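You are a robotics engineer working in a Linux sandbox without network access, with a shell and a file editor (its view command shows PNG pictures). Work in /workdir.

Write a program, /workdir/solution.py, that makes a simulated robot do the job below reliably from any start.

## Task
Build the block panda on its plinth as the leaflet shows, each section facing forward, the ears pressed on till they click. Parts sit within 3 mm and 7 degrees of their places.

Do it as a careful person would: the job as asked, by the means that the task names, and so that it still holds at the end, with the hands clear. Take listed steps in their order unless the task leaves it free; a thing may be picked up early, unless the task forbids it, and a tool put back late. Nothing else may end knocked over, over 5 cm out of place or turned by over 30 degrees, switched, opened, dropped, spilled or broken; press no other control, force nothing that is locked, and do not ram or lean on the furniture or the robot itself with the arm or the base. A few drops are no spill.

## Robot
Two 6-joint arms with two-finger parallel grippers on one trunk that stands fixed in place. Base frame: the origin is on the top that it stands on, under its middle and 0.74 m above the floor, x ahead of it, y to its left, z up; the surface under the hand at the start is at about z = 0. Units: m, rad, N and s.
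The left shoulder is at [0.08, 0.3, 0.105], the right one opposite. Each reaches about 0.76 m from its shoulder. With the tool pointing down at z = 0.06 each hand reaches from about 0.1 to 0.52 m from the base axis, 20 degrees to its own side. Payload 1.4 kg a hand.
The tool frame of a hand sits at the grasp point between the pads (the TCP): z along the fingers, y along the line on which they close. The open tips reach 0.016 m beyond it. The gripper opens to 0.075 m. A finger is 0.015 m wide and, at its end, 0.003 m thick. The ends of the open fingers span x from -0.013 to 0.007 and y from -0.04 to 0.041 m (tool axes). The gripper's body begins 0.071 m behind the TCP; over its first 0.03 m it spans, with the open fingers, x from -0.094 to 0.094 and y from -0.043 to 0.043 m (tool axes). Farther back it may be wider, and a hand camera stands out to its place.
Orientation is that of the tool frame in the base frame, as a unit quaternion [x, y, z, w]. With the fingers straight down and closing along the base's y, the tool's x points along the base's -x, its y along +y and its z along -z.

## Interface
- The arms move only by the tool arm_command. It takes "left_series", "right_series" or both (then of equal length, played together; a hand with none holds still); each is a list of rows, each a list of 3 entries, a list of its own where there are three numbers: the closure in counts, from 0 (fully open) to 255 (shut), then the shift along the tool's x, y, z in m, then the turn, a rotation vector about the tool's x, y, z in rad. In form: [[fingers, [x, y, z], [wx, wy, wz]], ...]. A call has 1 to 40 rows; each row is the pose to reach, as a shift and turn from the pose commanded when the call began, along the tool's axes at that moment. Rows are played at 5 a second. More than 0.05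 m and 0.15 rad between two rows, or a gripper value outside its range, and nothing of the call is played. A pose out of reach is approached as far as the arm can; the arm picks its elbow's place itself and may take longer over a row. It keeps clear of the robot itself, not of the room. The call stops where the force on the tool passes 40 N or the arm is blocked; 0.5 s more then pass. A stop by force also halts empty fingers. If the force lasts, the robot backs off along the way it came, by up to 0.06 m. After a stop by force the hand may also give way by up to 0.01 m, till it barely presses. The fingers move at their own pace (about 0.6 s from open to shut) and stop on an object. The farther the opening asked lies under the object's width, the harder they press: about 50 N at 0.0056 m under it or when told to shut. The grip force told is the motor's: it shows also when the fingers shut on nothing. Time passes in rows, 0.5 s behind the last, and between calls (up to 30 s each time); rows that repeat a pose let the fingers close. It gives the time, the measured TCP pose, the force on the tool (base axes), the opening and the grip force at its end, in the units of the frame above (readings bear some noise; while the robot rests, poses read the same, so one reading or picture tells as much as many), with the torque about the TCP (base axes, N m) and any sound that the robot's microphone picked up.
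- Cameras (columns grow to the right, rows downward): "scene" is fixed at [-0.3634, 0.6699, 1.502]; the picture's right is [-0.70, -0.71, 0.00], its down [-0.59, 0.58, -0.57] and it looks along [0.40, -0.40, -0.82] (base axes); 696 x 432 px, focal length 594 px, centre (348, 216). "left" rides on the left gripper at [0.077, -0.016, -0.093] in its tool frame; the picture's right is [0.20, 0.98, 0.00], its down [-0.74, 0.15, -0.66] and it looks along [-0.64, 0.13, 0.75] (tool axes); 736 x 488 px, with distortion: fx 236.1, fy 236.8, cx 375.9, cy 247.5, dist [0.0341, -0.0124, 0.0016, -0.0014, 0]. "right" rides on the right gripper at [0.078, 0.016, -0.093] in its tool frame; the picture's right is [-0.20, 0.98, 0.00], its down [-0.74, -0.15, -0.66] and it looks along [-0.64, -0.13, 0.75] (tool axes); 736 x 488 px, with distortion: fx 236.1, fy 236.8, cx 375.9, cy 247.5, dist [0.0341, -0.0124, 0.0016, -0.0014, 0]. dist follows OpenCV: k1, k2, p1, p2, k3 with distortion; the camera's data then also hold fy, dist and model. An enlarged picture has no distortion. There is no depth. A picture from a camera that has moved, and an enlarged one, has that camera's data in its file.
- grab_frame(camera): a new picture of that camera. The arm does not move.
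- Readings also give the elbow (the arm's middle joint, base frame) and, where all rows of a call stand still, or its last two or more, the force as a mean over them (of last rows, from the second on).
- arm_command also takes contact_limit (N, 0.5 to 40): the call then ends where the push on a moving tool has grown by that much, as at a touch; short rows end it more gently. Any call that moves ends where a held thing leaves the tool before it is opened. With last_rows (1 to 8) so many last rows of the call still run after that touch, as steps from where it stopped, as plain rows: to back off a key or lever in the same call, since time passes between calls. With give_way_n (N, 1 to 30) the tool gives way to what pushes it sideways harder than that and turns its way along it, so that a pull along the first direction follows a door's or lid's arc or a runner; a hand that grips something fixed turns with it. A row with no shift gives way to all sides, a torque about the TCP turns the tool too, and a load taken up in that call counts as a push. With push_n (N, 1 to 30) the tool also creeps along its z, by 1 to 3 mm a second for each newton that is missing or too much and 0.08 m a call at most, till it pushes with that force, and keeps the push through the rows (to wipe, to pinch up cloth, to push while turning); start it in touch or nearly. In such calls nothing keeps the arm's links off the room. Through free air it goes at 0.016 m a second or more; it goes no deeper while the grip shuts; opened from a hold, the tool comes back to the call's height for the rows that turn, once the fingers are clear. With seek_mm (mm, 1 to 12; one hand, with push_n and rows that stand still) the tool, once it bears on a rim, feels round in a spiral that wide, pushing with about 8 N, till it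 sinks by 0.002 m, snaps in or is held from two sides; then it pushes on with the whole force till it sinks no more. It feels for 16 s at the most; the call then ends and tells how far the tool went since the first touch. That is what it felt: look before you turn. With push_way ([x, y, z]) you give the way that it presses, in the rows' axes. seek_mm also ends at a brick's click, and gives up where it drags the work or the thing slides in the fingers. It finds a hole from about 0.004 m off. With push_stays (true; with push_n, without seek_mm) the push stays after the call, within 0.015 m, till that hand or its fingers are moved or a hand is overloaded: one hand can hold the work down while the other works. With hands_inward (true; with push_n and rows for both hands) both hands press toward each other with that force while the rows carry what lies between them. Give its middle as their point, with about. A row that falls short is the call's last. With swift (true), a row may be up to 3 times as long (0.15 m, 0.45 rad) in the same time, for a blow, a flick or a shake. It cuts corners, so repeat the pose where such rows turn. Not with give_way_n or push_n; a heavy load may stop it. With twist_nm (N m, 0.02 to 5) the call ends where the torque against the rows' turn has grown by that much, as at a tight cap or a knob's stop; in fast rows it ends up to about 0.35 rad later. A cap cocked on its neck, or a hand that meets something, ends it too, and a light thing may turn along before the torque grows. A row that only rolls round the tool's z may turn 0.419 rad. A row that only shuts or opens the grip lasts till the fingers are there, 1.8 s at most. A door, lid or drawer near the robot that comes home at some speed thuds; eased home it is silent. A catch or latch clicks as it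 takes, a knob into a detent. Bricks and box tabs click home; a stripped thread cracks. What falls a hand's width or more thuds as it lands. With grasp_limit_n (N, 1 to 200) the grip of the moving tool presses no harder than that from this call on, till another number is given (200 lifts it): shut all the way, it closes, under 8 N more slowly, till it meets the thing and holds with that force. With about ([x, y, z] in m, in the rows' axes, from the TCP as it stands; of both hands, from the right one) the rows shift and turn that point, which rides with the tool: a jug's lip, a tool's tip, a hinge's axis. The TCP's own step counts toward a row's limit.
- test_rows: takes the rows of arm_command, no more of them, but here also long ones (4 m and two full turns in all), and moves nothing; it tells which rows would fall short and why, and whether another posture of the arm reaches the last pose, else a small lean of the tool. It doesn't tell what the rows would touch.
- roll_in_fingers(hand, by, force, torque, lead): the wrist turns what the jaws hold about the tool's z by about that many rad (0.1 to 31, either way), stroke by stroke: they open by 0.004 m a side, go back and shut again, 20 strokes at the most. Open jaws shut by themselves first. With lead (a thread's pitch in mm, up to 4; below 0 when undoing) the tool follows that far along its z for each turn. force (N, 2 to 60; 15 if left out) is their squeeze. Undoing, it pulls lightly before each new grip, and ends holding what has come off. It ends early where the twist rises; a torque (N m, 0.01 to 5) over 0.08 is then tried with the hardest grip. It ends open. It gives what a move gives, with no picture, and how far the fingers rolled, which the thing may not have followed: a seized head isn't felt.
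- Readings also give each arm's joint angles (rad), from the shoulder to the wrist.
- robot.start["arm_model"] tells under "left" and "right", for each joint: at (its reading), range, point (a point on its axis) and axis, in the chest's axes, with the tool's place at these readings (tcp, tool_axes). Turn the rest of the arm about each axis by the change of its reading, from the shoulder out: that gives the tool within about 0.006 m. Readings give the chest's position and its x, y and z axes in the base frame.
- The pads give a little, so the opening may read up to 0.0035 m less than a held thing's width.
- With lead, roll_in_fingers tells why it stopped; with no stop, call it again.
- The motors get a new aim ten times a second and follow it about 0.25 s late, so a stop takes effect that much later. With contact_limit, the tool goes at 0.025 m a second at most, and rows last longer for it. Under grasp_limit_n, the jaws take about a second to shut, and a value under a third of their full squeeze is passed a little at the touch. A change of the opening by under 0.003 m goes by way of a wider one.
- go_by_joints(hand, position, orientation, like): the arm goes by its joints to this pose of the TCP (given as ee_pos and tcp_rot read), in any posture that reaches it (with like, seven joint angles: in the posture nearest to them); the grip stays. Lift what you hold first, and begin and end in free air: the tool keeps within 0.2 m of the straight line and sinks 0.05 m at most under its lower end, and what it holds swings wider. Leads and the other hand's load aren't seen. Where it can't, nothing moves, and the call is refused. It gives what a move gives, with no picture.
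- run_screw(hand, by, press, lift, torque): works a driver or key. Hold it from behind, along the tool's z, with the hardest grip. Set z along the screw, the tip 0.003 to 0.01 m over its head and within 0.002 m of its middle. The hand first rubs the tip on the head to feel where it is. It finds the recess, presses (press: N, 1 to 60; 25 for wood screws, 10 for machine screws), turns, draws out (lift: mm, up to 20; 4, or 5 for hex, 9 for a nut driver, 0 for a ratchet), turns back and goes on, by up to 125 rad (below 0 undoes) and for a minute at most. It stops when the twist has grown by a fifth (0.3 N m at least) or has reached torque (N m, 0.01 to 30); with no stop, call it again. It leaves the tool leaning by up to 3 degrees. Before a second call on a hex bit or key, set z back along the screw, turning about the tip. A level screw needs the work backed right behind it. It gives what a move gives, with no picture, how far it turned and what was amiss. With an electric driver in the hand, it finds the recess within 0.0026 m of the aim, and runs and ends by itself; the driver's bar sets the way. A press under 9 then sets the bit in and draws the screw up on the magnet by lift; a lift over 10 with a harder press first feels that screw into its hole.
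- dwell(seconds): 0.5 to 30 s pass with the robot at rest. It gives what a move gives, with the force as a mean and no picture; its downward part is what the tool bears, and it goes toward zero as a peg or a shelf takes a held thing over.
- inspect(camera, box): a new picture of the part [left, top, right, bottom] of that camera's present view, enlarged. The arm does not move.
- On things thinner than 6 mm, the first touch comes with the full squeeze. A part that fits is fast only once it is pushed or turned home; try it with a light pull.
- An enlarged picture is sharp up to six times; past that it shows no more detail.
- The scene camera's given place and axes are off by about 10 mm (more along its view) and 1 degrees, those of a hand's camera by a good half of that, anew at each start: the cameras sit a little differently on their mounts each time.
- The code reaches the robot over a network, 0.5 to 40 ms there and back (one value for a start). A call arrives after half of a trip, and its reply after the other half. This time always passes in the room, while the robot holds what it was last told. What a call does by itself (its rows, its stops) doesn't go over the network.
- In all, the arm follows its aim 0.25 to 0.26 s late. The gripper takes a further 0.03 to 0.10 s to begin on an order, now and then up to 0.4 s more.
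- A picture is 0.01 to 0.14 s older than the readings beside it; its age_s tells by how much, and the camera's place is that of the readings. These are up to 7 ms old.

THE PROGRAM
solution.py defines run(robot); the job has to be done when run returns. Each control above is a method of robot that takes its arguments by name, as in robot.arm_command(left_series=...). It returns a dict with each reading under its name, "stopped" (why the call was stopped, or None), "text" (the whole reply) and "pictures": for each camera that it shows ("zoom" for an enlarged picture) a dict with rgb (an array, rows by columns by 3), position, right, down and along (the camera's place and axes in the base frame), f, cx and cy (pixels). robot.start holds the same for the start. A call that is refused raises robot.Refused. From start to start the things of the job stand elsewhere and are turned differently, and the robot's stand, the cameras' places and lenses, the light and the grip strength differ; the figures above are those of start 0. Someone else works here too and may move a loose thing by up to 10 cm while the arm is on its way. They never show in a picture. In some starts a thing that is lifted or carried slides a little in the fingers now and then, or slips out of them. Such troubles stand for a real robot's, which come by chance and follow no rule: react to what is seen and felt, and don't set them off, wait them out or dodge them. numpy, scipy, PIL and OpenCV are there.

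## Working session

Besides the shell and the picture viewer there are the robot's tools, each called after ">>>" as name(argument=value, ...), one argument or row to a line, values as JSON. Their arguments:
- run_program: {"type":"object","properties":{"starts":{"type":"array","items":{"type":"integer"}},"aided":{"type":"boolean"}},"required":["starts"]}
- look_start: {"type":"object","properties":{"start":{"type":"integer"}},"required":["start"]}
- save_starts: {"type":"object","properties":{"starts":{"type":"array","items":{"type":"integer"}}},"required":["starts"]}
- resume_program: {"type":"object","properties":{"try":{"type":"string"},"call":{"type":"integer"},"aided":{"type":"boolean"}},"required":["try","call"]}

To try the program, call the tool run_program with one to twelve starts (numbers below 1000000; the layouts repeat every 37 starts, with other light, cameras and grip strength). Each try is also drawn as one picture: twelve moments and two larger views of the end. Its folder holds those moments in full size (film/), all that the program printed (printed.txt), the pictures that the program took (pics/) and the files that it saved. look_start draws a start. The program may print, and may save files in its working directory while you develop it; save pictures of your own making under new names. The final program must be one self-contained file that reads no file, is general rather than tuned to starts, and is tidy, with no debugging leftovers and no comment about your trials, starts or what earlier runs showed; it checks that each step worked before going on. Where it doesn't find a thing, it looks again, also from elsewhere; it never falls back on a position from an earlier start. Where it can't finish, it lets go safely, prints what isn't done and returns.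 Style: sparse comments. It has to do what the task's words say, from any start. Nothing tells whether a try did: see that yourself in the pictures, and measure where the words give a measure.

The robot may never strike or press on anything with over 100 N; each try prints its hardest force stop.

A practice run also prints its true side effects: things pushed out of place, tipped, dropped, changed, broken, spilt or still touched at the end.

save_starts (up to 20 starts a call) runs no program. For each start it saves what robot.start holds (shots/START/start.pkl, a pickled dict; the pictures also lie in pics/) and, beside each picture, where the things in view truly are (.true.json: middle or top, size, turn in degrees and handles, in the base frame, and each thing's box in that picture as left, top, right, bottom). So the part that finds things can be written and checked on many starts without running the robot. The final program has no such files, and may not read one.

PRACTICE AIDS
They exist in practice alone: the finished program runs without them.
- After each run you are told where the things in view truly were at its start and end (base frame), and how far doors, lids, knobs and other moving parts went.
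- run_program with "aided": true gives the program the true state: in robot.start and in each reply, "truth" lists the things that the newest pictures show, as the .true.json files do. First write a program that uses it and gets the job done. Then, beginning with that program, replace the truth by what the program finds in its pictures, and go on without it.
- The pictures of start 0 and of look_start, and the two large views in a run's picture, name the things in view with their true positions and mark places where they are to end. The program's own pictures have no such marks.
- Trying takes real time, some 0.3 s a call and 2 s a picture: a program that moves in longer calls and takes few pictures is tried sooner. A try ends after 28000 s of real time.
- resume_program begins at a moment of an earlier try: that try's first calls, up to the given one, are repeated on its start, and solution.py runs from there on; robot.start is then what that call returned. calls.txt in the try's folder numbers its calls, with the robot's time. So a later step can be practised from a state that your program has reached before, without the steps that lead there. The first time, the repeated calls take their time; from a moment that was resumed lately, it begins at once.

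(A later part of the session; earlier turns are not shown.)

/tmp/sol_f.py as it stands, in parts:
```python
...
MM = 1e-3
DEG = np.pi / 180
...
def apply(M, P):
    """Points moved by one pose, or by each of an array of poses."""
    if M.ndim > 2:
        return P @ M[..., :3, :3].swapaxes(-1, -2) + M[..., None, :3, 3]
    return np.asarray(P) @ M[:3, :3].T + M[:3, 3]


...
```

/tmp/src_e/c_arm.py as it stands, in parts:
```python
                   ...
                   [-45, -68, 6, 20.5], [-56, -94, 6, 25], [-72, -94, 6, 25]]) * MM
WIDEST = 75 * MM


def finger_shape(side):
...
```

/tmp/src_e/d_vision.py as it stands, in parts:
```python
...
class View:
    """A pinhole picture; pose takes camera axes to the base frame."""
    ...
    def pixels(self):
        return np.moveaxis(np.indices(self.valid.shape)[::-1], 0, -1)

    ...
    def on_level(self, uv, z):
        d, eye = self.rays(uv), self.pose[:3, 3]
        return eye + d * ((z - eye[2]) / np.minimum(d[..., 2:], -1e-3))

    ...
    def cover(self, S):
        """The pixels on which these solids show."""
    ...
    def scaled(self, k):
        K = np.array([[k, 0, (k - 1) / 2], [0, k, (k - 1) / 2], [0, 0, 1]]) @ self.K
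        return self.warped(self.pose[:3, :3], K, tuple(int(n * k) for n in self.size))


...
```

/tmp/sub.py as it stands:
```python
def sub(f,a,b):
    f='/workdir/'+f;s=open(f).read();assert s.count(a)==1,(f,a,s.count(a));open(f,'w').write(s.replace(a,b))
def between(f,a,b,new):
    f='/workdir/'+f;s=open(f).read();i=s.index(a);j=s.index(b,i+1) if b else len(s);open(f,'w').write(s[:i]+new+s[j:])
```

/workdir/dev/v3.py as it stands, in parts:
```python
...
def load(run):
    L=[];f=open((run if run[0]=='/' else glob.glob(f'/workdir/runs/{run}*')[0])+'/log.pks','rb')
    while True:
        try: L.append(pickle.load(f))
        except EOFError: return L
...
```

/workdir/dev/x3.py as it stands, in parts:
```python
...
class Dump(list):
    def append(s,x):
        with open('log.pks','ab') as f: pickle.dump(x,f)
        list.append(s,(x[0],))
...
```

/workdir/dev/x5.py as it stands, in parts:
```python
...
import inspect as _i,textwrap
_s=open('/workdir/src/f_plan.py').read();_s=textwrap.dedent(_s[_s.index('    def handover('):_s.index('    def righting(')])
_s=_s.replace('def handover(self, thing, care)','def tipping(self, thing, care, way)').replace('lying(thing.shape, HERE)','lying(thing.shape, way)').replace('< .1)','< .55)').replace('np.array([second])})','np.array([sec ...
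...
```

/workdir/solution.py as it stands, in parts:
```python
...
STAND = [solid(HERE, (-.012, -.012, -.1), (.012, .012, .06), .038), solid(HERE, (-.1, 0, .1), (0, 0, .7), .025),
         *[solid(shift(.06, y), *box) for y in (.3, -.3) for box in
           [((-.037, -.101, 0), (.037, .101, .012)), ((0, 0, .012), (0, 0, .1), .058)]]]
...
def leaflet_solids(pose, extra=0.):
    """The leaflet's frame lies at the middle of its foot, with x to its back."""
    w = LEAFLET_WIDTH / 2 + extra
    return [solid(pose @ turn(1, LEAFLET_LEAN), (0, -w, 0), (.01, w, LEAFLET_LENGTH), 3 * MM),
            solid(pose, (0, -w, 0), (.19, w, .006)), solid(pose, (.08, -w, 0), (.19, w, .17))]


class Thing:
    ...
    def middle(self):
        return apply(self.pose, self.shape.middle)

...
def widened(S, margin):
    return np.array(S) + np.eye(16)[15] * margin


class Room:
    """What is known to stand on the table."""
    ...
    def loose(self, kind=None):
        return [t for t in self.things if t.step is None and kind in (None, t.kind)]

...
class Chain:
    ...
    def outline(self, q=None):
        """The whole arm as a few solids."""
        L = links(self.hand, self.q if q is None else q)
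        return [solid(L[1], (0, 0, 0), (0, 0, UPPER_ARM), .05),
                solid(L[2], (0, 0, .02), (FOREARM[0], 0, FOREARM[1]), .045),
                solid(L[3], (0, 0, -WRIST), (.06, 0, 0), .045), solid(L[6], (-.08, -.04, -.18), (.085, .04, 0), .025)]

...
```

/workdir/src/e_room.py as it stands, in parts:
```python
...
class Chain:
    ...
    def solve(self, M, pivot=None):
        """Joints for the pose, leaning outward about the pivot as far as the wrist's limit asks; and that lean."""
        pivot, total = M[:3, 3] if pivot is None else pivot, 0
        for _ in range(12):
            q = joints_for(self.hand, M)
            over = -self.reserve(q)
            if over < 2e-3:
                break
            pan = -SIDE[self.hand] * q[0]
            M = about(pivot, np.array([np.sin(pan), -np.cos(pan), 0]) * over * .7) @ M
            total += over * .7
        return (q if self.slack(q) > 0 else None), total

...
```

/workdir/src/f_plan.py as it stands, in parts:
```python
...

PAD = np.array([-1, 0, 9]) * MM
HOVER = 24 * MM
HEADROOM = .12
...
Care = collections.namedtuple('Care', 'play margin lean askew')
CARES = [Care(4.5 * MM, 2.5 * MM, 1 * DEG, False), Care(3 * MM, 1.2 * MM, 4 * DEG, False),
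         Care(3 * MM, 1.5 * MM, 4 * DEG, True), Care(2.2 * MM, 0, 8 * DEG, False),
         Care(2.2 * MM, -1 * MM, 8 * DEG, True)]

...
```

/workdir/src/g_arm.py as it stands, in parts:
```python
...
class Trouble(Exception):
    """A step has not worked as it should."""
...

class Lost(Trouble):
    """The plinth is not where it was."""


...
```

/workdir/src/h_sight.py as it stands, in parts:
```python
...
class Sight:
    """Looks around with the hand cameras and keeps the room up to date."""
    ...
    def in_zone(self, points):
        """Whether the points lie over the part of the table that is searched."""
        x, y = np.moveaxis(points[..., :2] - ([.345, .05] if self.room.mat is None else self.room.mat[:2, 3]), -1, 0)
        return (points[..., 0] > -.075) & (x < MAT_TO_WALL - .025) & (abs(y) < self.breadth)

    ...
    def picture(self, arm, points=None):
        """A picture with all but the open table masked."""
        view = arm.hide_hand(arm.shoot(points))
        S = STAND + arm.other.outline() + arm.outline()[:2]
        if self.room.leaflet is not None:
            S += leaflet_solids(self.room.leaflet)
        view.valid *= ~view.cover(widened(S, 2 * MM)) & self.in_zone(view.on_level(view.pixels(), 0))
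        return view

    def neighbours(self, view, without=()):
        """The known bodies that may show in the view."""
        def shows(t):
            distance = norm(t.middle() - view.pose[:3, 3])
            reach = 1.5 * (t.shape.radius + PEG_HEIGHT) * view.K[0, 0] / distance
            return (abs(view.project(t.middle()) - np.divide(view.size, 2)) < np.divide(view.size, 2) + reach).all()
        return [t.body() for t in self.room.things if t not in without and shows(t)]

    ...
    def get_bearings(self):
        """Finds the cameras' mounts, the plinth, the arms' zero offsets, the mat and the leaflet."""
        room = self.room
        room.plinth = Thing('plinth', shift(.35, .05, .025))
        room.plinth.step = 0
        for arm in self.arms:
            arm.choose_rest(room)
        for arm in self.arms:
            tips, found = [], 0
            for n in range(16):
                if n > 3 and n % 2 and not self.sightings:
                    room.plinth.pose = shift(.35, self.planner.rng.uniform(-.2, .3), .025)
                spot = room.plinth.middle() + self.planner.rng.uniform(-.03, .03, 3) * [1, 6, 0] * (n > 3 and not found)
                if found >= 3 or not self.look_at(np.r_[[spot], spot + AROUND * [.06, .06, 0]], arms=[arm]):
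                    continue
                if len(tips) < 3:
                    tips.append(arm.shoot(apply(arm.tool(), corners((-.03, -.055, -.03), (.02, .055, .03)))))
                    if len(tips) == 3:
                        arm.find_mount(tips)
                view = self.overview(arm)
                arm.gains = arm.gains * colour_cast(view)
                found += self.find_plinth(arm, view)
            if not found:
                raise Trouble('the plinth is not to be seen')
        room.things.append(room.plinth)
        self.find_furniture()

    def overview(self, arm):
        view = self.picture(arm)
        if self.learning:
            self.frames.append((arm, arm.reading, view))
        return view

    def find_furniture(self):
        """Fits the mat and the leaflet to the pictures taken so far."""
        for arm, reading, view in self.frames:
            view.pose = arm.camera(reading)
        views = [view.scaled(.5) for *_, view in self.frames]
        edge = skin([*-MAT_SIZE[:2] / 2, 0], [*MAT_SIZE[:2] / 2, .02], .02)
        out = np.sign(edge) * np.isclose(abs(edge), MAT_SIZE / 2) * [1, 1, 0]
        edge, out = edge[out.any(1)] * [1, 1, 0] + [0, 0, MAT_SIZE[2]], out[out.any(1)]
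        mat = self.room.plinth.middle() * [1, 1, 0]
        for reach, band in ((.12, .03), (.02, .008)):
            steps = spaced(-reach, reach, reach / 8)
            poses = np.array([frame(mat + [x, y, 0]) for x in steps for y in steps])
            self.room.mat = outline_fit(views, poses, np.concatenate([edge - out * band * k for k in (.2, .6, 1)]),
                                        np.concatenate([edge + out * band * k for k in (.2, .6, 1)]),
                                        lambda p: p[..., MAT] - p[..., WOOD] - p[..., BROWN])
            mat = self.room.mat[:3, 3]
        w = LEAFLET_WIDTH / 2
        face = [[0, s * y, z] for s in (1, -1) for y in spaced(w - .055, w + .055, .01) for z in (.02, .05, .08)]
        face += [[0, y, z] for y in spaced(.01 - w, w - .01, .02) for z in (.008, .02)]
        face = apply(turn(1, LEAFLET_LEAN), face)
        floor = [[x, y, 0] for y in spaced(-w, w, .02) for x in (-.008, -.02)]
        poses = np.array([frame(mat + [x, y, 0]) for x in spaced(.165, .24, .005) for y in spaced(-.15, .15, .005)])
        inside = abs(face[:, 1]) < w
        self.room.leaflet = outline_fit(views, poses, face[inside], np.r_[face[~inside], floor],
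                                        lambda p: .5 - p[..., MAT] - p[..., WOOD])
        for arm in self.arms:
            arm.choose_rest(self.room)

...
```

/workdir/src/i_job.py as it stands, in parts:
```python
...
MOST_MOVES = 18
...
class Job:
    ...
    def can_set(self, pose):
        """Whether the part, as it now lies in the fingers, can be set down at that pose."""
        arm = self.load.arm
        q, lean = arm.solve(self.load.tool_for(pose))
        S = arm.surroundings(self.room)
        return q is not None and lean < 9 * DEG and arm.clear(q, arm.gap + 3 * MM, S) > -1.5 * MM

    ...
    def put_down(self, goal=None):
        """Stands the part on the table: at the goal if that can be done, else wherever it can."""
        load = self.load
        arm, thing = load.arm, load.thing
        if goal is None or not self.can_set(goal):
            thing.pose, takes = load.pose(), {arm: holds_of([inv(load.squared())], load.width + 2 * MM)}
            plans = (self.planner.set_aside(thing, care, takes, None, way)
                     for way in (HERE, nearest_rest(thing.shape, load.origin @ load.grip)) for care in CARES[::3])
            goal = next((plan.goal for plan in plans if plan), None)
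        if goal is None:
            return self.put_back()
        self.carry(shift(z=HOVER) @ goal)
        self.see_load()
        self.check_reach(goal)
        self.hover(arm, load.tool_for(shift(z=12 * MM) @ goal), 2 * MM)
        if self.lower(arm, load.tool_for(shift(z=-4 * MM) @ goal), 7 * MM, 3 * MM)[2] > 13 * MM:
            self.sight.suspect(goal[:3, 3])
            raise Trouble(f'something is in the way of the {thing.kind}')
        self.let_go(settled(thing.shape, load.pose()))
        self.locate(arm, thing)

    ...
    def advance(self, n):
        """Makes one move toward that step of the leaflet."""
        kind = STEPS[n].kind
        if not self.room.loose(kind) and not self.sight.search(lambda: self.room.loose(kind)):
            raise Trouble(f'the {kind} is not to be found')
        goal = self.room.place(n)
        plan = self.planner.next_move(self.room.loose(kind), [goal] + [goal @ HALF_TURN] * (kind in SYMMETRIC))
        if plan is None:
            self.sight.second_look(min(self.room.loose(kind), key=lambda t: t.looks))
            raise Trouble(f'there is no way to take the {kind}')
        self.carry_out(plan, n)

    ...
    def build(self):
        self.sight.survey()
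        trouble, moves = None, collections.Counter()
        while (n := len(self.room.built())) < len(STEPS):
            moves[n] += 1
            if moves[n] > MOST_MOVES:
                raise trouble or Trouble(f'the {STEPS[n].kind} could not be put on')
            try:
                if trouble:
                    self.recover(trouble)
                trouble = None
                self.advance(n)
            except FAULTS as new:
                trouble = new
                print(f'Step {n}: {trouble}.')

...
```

View /workdir/m.png

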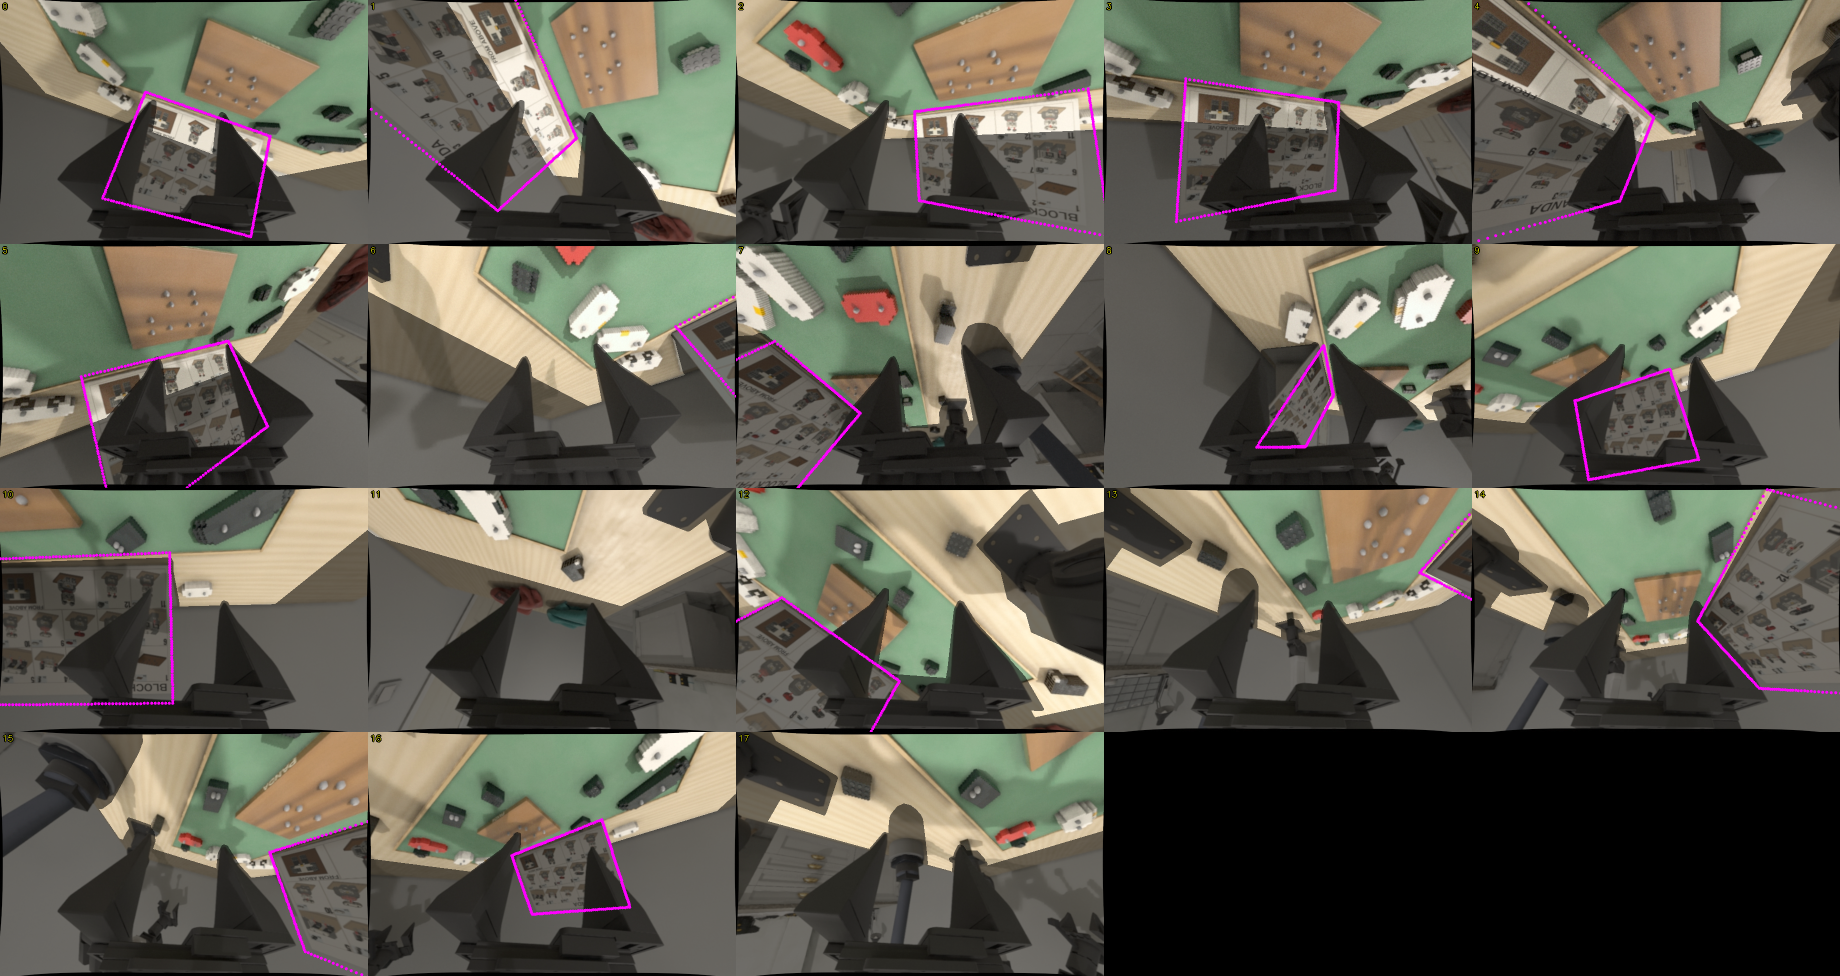

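```bash
cd /workdir; cmp solution.py /tmp/sol_f.py && echo single-file-in-place; ls runs/041_start29/pics | wc -l; ls runs/041_start29/pics | sed -n '1,3p;$p'; awk 'NR>=500 && NR<=640' runs/041_start29/calls.txt | cut -c1-90 | awk '{printf "%s | ", $0} NR%2==0{print ""}' | head -75; head -3 runs/041_start29/calls.txt | cut -c1-200
```

```text
single-file-in-place
2730
000_left.json
000_left.png
000_right.json
998_right.png
500 904.1 s inspect | 501 911.1 s arm_command | 
502 911.1 s inspect | 503 914.3 s arm_command | 
504 914.4 s inspect | 505 918.7 s arm_command | 
506 918.7 s inspect | 507 922.1 s arm_command | 
508 923.6 s arm_command | 509 923.7 s inspect | 
510 931.3 s arm_command | 511 934.4 s arm_command | 
512 934.5 s inspect | 513 943.3 s grab_frame | 
514 945.7 s arm_command | 515 945.7 s grab_frame | 
516 947.0 s grab_frame | 517 949.6 s arm_command | 
518 949.7 s grab_frame | 519 952.9 s arm_command | 
520 952.9 s grab_frame | 521 953.1 s inspect | 
522 956.7 s inspect | 523 963.7 s arm_command | 
524 963.8 s grab_frame | 525 967.6 s arm_command | 
526 973.0 s arm_command | 527 973.0 s grab_frame | 
528 973.2 s inspect | 529 985.7 s arm_command | 
530 989.2 s arm_command | 531 989.2 s grab_frame | 
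532 993.0 s arm_command | 533 993.0 s grab_frame | 
534 998.5 s arm_command | 535 1001.1 s arm_command | 
536 1001.1 s grab_frame | 537 1001.3 s inspect | 
538 1010.6 s arm_command | 539 1010.7 s grab_frame | 
540 1010.9 s inspect | 541 1021.0 s arm_command | 
542 1021.1 s grab_frame | 543 1021.3 s inspect | 
544 1032.1 s arm_command | 545 1032.2 s grab_frame | 
546 1032.4 s inspect | 547 1038.7 s inspect | 
548 1042.3 s arm_command | 549 1045.9 s arm_command | 
550 1045.9 s grab_frame | 551 1049.8 s arm_command | 
552 1049.8 s grab_frame | 553 1054.3 s arm_command | 
554 1054.3 s grab_frame | 555 1058.4 s arm_command | 
556 1058.5 s grab_frame | 557 1064.5 s arm_command | 
558 1070.7 s arm_command | 559 1070.8 s grab_frame | 
560 1076.6 s arm_command | 561 1076.7 s grab_frame | 
562 1077.0 s inspect | 563 1087.9 s arm_command | 
564 1088.0 s grab_frame | 565 1088.3 s inspect | 
566 1102.2 s arm_command | 567 1102.3 s grab_frame | 
568 1102.5 s inspect | 569 1114.9 s arm_command | 
570 1120.1 s arm_command | 571 1120.1 s grab_frame | 
572 1120.4 s inspect | 573 1124.4 s arm_command | 
574 1124.5 s grab_frame | 575 1128.4 s arm_command | 
576 1132.9 s arm_command | 577 1133.0 s grab_frame | 
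578 1137.8 s arm_command | 579 1142.9 s arm_command | 
580 1143.0 s grab_frame | 581 1148.5 s arm_command | 
582 1154.1 s arm_command | 583 1154.1 s grab_frame | 
584 1159.9 s arm_command | 585 1164.1 s arm_command | 
586 1164.1 s grab_frame | 587 1168.6 s arm_command | 
588 1175.0 s arm_command | 589 1175.0 s grab_frame | 
590 1181.7 s arm_command | 591 1187.0 s arm_command | 
592 1188.4 s arm_command | 593 1188.4 s grab_frame | 
594 1193.9 s arm_command | 595 1195.4 s arm_command | 
596 1200.4 s arm_command | 597 1200.4 s grab_frame | 
598 1200.7 s inspect | 599 1212.4 s arm_command | 
600 1217.5 s arm_command | 601 1219.3 s arm_command | 
602 1219.3 s grab_frame | 603 1224.8 s arm_command | 
604 1226.5 s arm_command | 605 1229.7 s arm_command | 
606 1229.7 s grab_frame | 607 1229.9 s inspect | 
608 1240.1 s arm_command | 609 1240.1 s grab_frame | 
610 1240.5 s inspect | 611 1251.0 s arm_command | 
612 1254.2 s arm_command | 613 1254.2 s grab_frame | 
614 1257.6 s arm_command | 615 1257.6 s grab_frame | 
616 1262.4 s arm_command | 617 1262.5 s grab_frame | 
618 1267.8 s arm_command | 619 1269.5 s arm_command | 
620 1269.5 s grab_frame | 621 1272.4 s arm_command | 
622 1274.8 s arm_command | 623 1274.8 s grab_frame | 
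624 1279.2 s arm_command | 625 1279.3 s grab_frame | 
626 1283.5 s arm_command | 627 1283.5 s grab_frame | 
628 1286.6 s arm_command | 629 1286.6 s grab_frame | 
630 1291.3 s arm_command | 631 1297.0 s arm_command | 
632 1297.1 s grab_frame | 633 1303.7 s arm_command | 
634 1303.8 s grab_frame | 635 1304.0 s inspect | 
636 1308.5 s arm_command | 637 1308.6 s grab_frame | 
638 1313.0 s arm_command | 639 1313.1 s grab_frame | 
640 1313.2 s inspect | 1 2.5 s arm_command
2 4.9 s arm_command
3 4.9 s inspect
```

```bash
cd /workdir && python - <<'E'
exec(open('/workdir/dev/sub.py').read())
sub('src/f_plan.py','''         Care(3 * MM, 1.5 * MM, 4 * DEG, True), Care(2.2 * MM, 0, 8 * DEG, False),
         Care(2.2 * MM, -1 * MM, 8 * DEG, True)]''','''         Care(3 * MM, 1.5 * MM, 4 * DEG, True), Care(4.5 * MM, 1 * MM, 8 * DEG, False),
         Care(2.2 * MM, 0, 8 * DEG, False), Care(2.2 * MM, -1 * MM, 8 * DEG, True),
         Care(6 * MM, 0, 11 * DEG, False)]''')
sub('src/i_job.py','for care in CARES[::3])','for care in CARES[::4])')
sub('src/i_job.py','lean < 9 * DEG and','lean < 12 * DEG and')
sub('src/e_room.py','pivot, total = M[:3, 3] if pivot is None else pivot, 0','pivot, total = apply(M, PAD) if pivot is None else pivot, 0')
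sub('src/f_plan.py','PAD = np.array([-1, 0, 9]) * MM\n','')
sub('src/c_arm.py','WIDEST = 75 * MM\n','WIDEST = 75 * MM\nPAD = np.array([-1, 0, 9]) * MM\n')
E
timeout 25 python dev/t20.py 27 &
ls runs/041_start29/pics | grep -E "^(51[0-9]|52[0-2])_.*png" | tr '\n' ' '; python - <<'E'
import cv2,glob,numpy as np
fs=[f for n in (509,512,513,515,516,520,521,522,528,537,540,543) for f in sorted(glob.glob('/workdir/runs/041_start29/pics/%d_*.png'%n))][:12]
ims=[cv2.putText(cv2.resize(cv2.imread(f),(400,265)),f.split('/')[-1],(5,20),0,.6,(0,0,255),2) for f in fs]
ims+=[ims[0]*0]*(-len(ims)%4)
cv2.imwrite('/workdir/m.png',np.vstack([np.hstack(ims[i:i+4]) for i in range(0,len(ims),4)]))
E
wait
```

```text
511_zoom.png 515_zoom.png 518_right.png 519_zoom.png 0 0 goal [{}, {}, {}, {'left': 3}, {'left': 3}, {'left': 3}, {'left': 3}] take {'left': 3, 'right': 3} ('head', 'left', True, 3, 0) 2.4
-3 0 goal [{}, {}, {}, {'left': 3}, {}, {}, {'left': 3}] take {'left': 3, 'right': 3} ('head', 'left', True, 3, -6) 2.7
-6 0 goal [{}, {}, {}, {}, {}, {}, {'left': 3}] take {'left': 3, 'right': 3} ('head', 'left', True, 6, 0) 3.9
0 -0.02 goal [{}, {}, {}, {'left': 3}, {'left': 3}, {'left': 3}, {'left': 3}] take {'left': 3, 'right': 3} ('head', 'left', True, 3, 0) 2.4
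-3 -0.02 goal [{}, {}, {}, {'left': 3}, {}, {}, {'left': 3}] take {'left': 3, 'right': 3} ('head', 'left', True, 3, -6) 2.9
```

View /workdir/m.png

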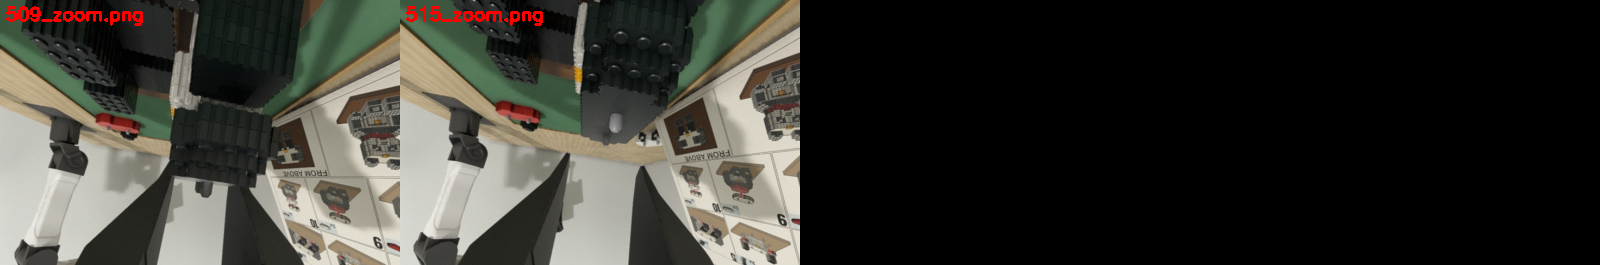

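```bash
cd /workdir && python - <<'E'
import cv2,glob,numpy as np
R='/workdir/runs/041_start29/'
calls=[l.split() for l in open(R+'calls.txt') if l.split() and l.split()[-1] in('inspect','grab_frame')]
fs=sorted((f for f in glob.glob(R+'pics/*.png') if not f.split('/')[-1].startswith('000')),key=lambda f:int(f.split('/')[-1].split('_')[0]))
print(len(calls),len(fs))
sel=[(c,f) for c,f in zip(calls,fs) if 505<int(c[0])<548][:20]
ims=[cv2.putText(cv2.resize(cv2.imread(f),(368,244)),c[0]+' '+f.split('/')[-1],(5,20),0,.6,(0,0,255),2) for c,f in sel]
ims+=[ims[0]*0]*(-len(ims)%5)
cv2.imwrite('/workdir/m.png',np.vstack([np.hstack(ims[i:i+5]) for i in range(0,len(ims),5)]))
E
```

```text
1362 1362
```

View /workdir/m.png

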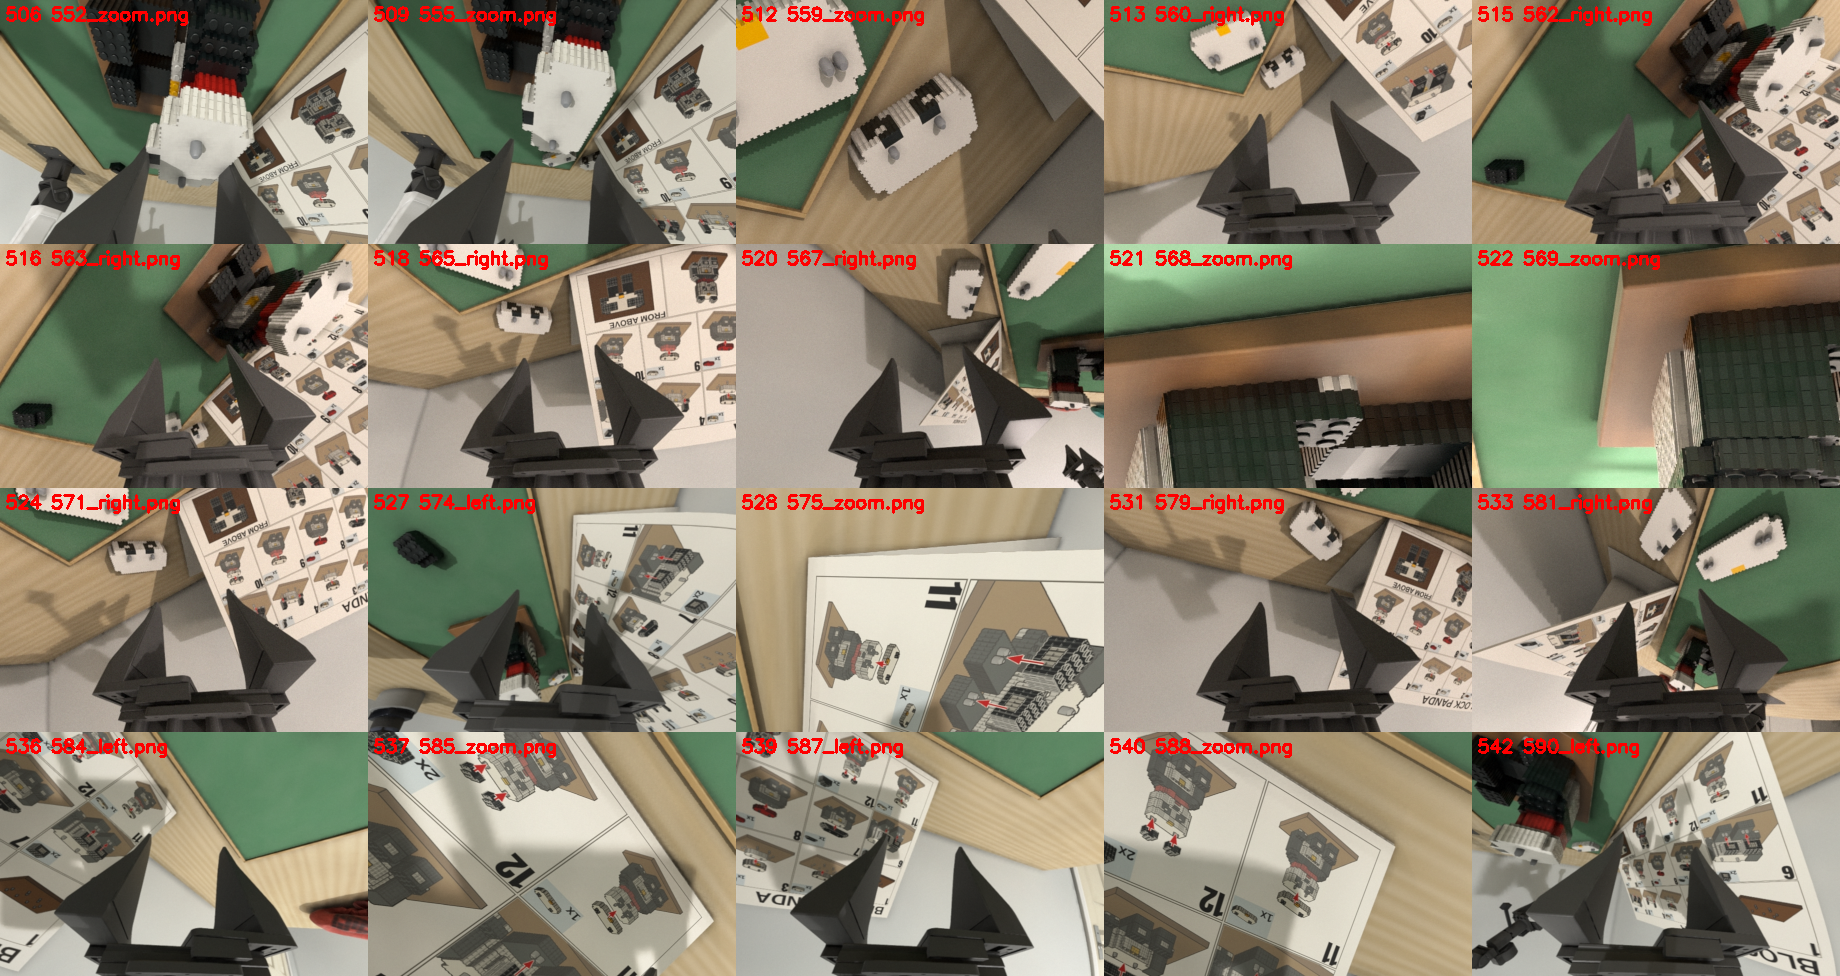

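```bash
cd /workdir && python - <<'E'
exec(open('/workdir/dev/sub.py').read())
between('src/h_sight.py','        S = STAND + arm.other.outline()','    def neighbours','''        S = STAND + arm.other.outline() + arm.outline()[:2]
        view.valid *= ~view.cover(widened(S, 2 * MM)) & self.in_zone(view.on_level(view.pixels(), 0))
        if self.learning and points is None:
            self.frames.append((arm, arm.reading, view.scaled(.5)))
        if self.room.leaflet is not None:
            view.valid = view.valid * ~view.cover(widened(leaflet_solids(self.room.leaflet), 2 * MM))
        return view

''')
between('src/h_sight.py','    def overview(self, arm):','    def find_furniture','')
s=open('src/h_sight.py').read().replace('self.overview(arm)','self.picture(arm)');open('src/h_sight.py','w').write(s)
sub('src/h_sight.py','views = [view.scaled(.5) for *_, view in self.frames]','views = [view for *_, view in self.frames]')
sub('src/h_sight.py','''        inside = abs(face[:, 1]) < w
''','''        parts = np.reshape([t.middle()[:2] for t in self.room.loose()], (-1, 2))
        covered = (abs(parts - poses[:, None, :2, 3] - [.09, 0]) < [.1, w + .01]).all(2).sum(1)
        poses, inside = poses[covered == covered.min()], abs(face[:, 1]) < w
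''')
sub('src/g_arm.py','''class Lost(Trouble):''','''class Missing(Trouble):
    """A whole search has not turned up a part."""


class Lost(Trouble):''')
sub('src/i_job.py',"raise Trouble(f'the {kind} is not to be found')","raise Missing(f'the {kind} is not to be found')")
sub('src/i_job.py','            moves[n] += 1\n','            moves[n] += MOST_MOVES // 3 if isinstance(trouble, Missing) else 1\n')
E
grep -n -A8 "def scaled" src/d_vision.py; grep -n overview src/*.py; python dev/build.py; awk 'length>120' solution.py; cp solution.py /workdir/dev/final.py
cat > dev/t23.py <<'E'
exec(open('/workdir/dev/final.py').read())
import pickle
fr,mat,leaf,things=pickle.load(open('/workdir/runs/042_start29/furn18.pkl','rb'));leaf1=pickle.load(open('/workdir/runs/042_start29/furn6.pkl','rb'))[2]
class A:
    def __init__(s,c): s.c=c
    def camera(s,r): return s.c
for unmask in (0,1):
    room=Room();room.mat=mat;room.things=[Thing(k,p) for k,p in things];room.plinth=room.things[0];room.plinth.step=0
    S=Sight(room,[],None)
    for k,(cam,(j,K,p,v)) in enumerate(fr):
        view=View(cv2.imdecode(j,1).astype(np.float32),K,cam);val=cv2.imdecode(v,0)>0
        if unmask and k>5: val|=view.cover(widened(leaflet_solids(leaf1),2*MM))&S.in_zone(view.on_level(view.pixels(),0))&(cv2.imdecode(fr[0][1][3],0)>0).any()&(cv2.blur(view.rgb.mean(2),(9,9))>70)
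        view.valid=np.float32(val);S.frames.append((A(cam),None,view.scaled(.5)))
    S.find_furniture();print(unmask,room.mat[:2,3],room.leaflet[:2,3])
E
timeout 30 python dev/t23.py
cat > dev/timed.py <<'E'
import time,calendar
exec(open('/workdir/dev/final.py').read())
_run=run
class Timed:
    def __init__(s,r): s.r=r;s.start=r.start;s.Refused=r.Refused;s.end=time.time()+SECONDS
    def __getattr__(s,k):
        if time.time()>s.end: raise KeyError('test cut off by the wall clock')
        return getattr(s.r,k)
def run(robot):
    try: _run(Timed(robot))
    except KeyError as e: print('CUT',e)
E
echo "SECONDS=$(( $(date -d '22:22:00' +%s) - $(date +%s) - 20 ));exec(open('/workdir/dev/timed.py').read())" > solution.py; cat solution.py
```

```text
57:    def scaled(self, k):
58-        K = np.array([[k, 0, (k - 1) / 2], [0, k, (k - 1) / 2], [0, 0, 1]]) @ self.K
59-        return self.warped(self.pose[:3, :3], K, tuple(int(n * k) for n in self.size))
60-
61-
62-class Drawing:
63-    """Bodies, given as (shape, pose), as the view would show them; face 0 is the background."""
64-
65-    def __init__(self, view, bodies, fine, over=1):
0 [0.34601567 0.1087105 ] [0.51101567 0.1137105 ]
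1 [0.34601567 0.1087105 ] [0.53101567 0.1087105 ]
SECONDS=1719;exec(open('/workdir/dev/timed.py').read())
```

```bash
cd /workdir && E=$(date -d '22:21:30' +%s) && sed -i "s/s.end=time.time()+SECONDS/s.end=min(time.time()+SECONDS,$E if abs($E-time.time())<3600 else 1e99)/" dev/timed.py && echo "SECONDS=$(( E - $(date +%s) - 15 ));exec(open('/workdir/dev/timed.py').read())" > solution.py && python -c "exec(open('solution.py').read());print(SECONDS)"
```

```text
1675
```

>>> run_program(
  starts=[64,66,31,32],
)

```text
start 64: the program ran to its end; ended at 853 s after 438 calls; force stops 0; side effects: panda face is still touched; panda crown is still touched; picture: runs/043_start64/film.png
truly, at the start (base frame, m): weighted plinth middle [0.365, 0.305, 0.022], turned -90.0 degrees; hip section middle [0.363, 0.565, 0.026], turned -46.0 degrees; belly section middle [0.44, 0.13, 0.029], turned -90.0 degrees; panda arm middle [0.257, 0.568, 0.036], turned 19.0 degrees; panda leg middle [0.105, 0.469, 0.014], turned -125.0 degrees; panda foot middle [0.479, 0.486, 0.021], turned -113.0 degrees; panda arm middle [0.245, 0.37, 0.036], turned 104.0 degrees; panda leg middle [0.213, 0.268, 0.023], turned -169.0 degrees; panda foot middle [0.09, 0.112, 0.012], turned 132.0 degrees; shoulder section middle [0.465, 0.614, 0.026], turned 94.0 degrees; panda scarf middle [0.281, 0.105, 0.023], turned 21.0 degrees; snout section middle [0.325, 0.669, 0.026], turned -170.0 degrees; eye section middle [0.454, -0.014, 0.026], turned 58.0 degrees; head top middle [0.34, -0.034, 0.023], turned -2.0 degrees; panda ear middle [0.314, 0.446, 0.021], turned 140.0 degrees; panda ear middle [0.36, 0.174, 0.021], turned 119.0 degrees
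truly, at the end (base frame, m): weighted plinth middle [0.365, 0.305, 0.022], turned -90.0 degrees; hip section middle [0.401, 0.305, 0.042], turned -89.0 degrees; belly section middle [0.396, 0.305, 0.069], turned -89.0 degrees; panda arm middle [0.393, 0.36, 0.052], turned -90.0 degrees; panda leg middle [0.342, 0.281, 0.039], turned -90.0 degrees; panda foot middle [0.327, 0.282, 0.055], turned -90.0 degrees; panda arm middle [0.393, 0.251, 0.052], turned -90.0 degrees; panda leg middle [0.342, 0.329, 0.039], turned -91.0 degrees; panda foot middle [0.326, 0.329, 0.055], turned -90.0 degrees; shoulder section middle [0.4, 0.306, 0.096], turned 90.0 degrees; panda scarf middle [0.396, 0.306, 0.117], turned -90.0 degrees; snout section middle [0.391, 0.307, 0.138], turned -90.0 degrees; eye section middle [0.395, 0.307, 0.162], turned -90.0 degrees; head top middle [0.395, 0.306, 0.183], turned -91.0 degrees; panda ear middle [0.4, 0.338, 0.199], turned 90.0 degrees; panda ear middle [0.399, 0.274, 0.199], turned 89.0 degrees
Step 5: a part has been moved.
Step 14: the ear has slipped out of the fingers.
CUT 'test cut off by the wall clock'

start 66: the program ran to its end; ended at 888 s after 486 calls; force stops 0; side effects: panda ear1 is still touched; picture: runs/043_start66/film.png
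truly, at the start (base frame, m): weighted plinth middle [0.365, 0.105, 0.022], turned -90.0 degrees; hip section middle [0.617, 0.377, 0.017], turned 91.0 degrees; belly section middle [0.352, -0.203, 0.029], turned 98.0 degrees; panda arm middle [0.15, 0.534, 0.012], turned -24.0 degrees; panda leg middle [0.462, 0.257, 0.023], turned 26.0 degrees; panda foot middle [0.245, 0.157, 0.021], turned 9.0 degrees; panda arm middle [0.122, -0.135, 0.027], turned -18.0 degrees; panda leg middle [0.229, 0.032, 0.023], turned -167.0 degrees; panda foot middle [0.116, 0.173, 0.012], turned -70.0 degrees; shoulder section middle [0.436, 0.428, 0.026], turned -64.0 degrees; panda scarf middle [0.241, -0.163, 0.023], turned 179.0 degrees; snout section middle [0.329, 0.45, 0.026], turned -67.0 degrees; eye section middle [0.555, -0.192, 0.017], turned -120.0 degrees; head top middle [0.444, -0.192, 0.023], turned -131.0 degrees; panda ear middle [0.351, 0.326, 0.021], turned -75.0 degrees; panda ear middle [0.241, -0.24, 0.021], turned -154.0 degrees
truly, at the end (base frame, m): weighted plinth middle [0.365, 0.105, 0.022], turned -90.0 degrees; hip section middle [0.401, 0.105, 0.042], turned 90.0 degrees; belly section middle [0.397, 0.106, 0.069], turned -90.0 degrees; panda arm middle [0.394, 0.05, 0.052], turned -90.0 degrees; panda leg middle [0.342, 0.082, 0.039], turned -90.0 degrees; panda foot middle [0.325, 0.128, 0.055], turned -90.0 degrees; panda arm middle [0.393, 0.16, 0.052], turned -90.0 degrees; panda leg middle [0.342, 0.129, 0.039], turned -91.0 degrees; panda foot middle [0.326, 0.082, 0.055], turned -90.0 degrees; shoulder section middle [0.401, 0.106, 0.096], turned -90.0 degrees; panda scarf middle [0.398, 0.105, 0.117], turned -90.0 degrees; snout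 section middle [0.394, 0.105, 0.138], turned -90.0 degrees; eye section middle [0.399, 0.105, 0.162], turned -90.0 degrees; head top middle [0.398, 0.105, 0.183], turned -90.0 degrees; panda ear middle [0.402, 0.137, 0.199], turned -90.0 degrees; panda ear middle [0.402, 0.073, 0.199], turned -89.0 degrees
CUT 'test cut off by the wall clock'

start 31: the program ran to its end; ended at 12 s after 6 calls; force stops 0; side effects: none; picture: runs/043_start31/film.png
truly, at the start (base frame, m): weighted plinth middle [0.386, 0.271, 0.022], turned -172.0 degrees; hip section middle [0.343, 0.438, 0.026], turned -85.0 degrees; belly section middle [0.43, 0.403, 0.029], turned -6.0 degrees; panda arm middle [0.031, 0.599, 0.027], turned -60.0 degrees; panda leg middle [0.593, 0.592, 0.014], turned -92.0 degrees; panda foot middle [0.417, 0.593, 0.021], turned 27.0 degrees; panda arm middle [0.439, 0.153, 0.036], turned -101.0 degrees; panda leg middle [0.224, 0.362, 0.023], turned 53.0 degrees; panda foot middle [0.143, 0.295, 0.012], turned -119.0 degrees; shoulder section middle [0.469, 0.613, 0.026], turned 89.0 degrees; panda scarf middle [0.234, 0.048, 0.023], turned -68.0 degrees; snout section middle [0.355, 0.606, 0.026], turned 89.0 degrees; eye section middle [0.441, 0.029, 0.026], turned 166.0 degrees; head top middle [0.345, -0.01, 0.023], turned -90.0 degrees; panda ear middle [0.353, 0.512, 0.021], turned 85.0 degrees; panda ear middle [0.166, -0.039, 0.012], turned -166.0 degrees
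truly, at the end (base frame, m): weighted plinth middle [0.386, 0.271, 0.022], turned -172.0 degrees; hip section middle [0.343, 0.438, 0.026], turned -85.0 degrees; belly section middle [0.43, 0.403, 0.029], turned -6.0 degrees; panda leg middle [0.593, 0.592, 0.014], turned -92.0 degrees; panda foot middle [0.417, 0.593, 0.021], turned 27.0 degrees; panda arm middle [0.439, 0.153, 0.036], turned -101.0 degrees; panda leg middle [0.224, 0.362, 0.023], turned 53.0 degrees; panda foot middle [0.143, 0.295, 0.012], turned -119.0 degrees; shoulder section middle [0.469, 0.613, 0.026], turned 89.0 degrees; panda scarf middle [0.234, 0.048, 0.023], turned -68.0 degrees; snout section middle [0.355, 0.606, 0.026], turned 89.0 degrees; eye section middle [0.441, 0.029, 0.026], turned 166.0 degrees; head top middle [0.345, -0.01, 0.023], turned -90.0 degrees; panda ear middle [0.353, 0.512, 0.021], turned 85.0 degrees; panda ear middle [0.166, -0.039, 0.012], turned -166.0 degrees; panda leaflet middle [0.63, 0.305, 0.133], turned -90.0 degrees
Not done, because the plinth is not to be seen. Not put on: hip, belly, arm, arm, leg, leg, foot, foot, shoulder, scarf, snout, eyes, head, ear, ear.

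start 32: the program ran to its end; ended at 799 s after 448 calls; force stops 0; side effects: none; picture: runs/043_start32/film.png
truly, at the start (base frame, m): weighted plinth middle [0.369, 0.095, 0.022], turned -89.0 degrees; hip section middle [0.314, 0.24, 0.026], turned -9.0 degrees; belly section middle [0.446, -0.079, 0.029], turned -89.0 degrees; panda arm middle [0.236, 0.137, 0.036], turned 71.0 degrees; panda leg middle [0.257, 0.312, 0.023], turned -97.0 degrees; panda foot middle [0.22, 0.387, 0.021], turned -103.0 degrees; panda arm middle [0.247, 0.014, 0.036], turned 119.0 degrees; panda leg middle [0.253, -0.137, 0.023], turned -176.0 degrees; panda foot middle [0.122, 0.051, 0.012], turned -58.0 degrees; shoulder section middle [0.452, 0.386, 0.026], turned -89.0 degrees; panda scarf middle [0.153, -0.186, 0.014], turned 33.0 degrees; snout section middle [0.348, 0.409, 0.026], turned -89.0 degrees; eye section middle [0.399, -0.226, 0.026], turned -85.0 degrees; head top middle [0.322, -0.223, 0.023], turned -73.0 degrees; panda ear middle [0.354, 0.522, 0.012], turned 176.0 degrees; panda ear middle [0.376, -0.101, 0.021], turned 11.0 degrees
truly, at the end (base frame, m): weighted plinth middle [0.369, 0.095, 0.022], turned -89.0 degrees; hip section middle [0.405, 0.095, 0.042], turned -89.0 degrees; belly section middle [0.401, 0.095, 0.069], turned -89.0 degrees; panda arm middle [0.396, 0.15, 0.052], turned -89.0 degrees; panda leg middle [0.346, 0.071, 0.039], turned -89.0 degrees; panda foot middle [0.33, 0.118, 0.055], turned -89.0 degrees; panda arm middle [0.398, 0.04, 0.052], turned -89.0 degrees; panda leg middle [0.346, 0.118, 0.039], turned -89.0 degrees; panda foot middle [0.331, 0.071, 0.055], turned -90.0 degrees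; shoulder section middle [0.405, 0.096, 0.096], turned -89.0 degrees; panda scarf middle [0.402, 0.096, 0.117], turned -89.0 degrees; snout section middle [0.398, 0.096, 0.138], turned -89.0 degrees; eye section middle [0.402, 0.096, 0.162], turned -89.0 degrees; head top middle [0.403, 0.097, 0.183], turned -89.0 degrees; panda ear middle [0.406, 0.129, 0.199], turned 91.0 degrees; panda ear middle [0.407, 0.065, 0.199], turned 91.0 degrees
Step 2: the belly is not where it was.
Step 9: the shoulder has slipped out of the fingers.
The panda is built.
```

```bash
cd /workdir && cp dev/final.py solution.py && python -c "import solution;print('ok',solution.run)" && rm -rf __pycache__; grep -c "open(" solution.py; wc -l solution.py
```

```text
ok <function run at 0x7ff712d31120>
0
2754 solution.py
```

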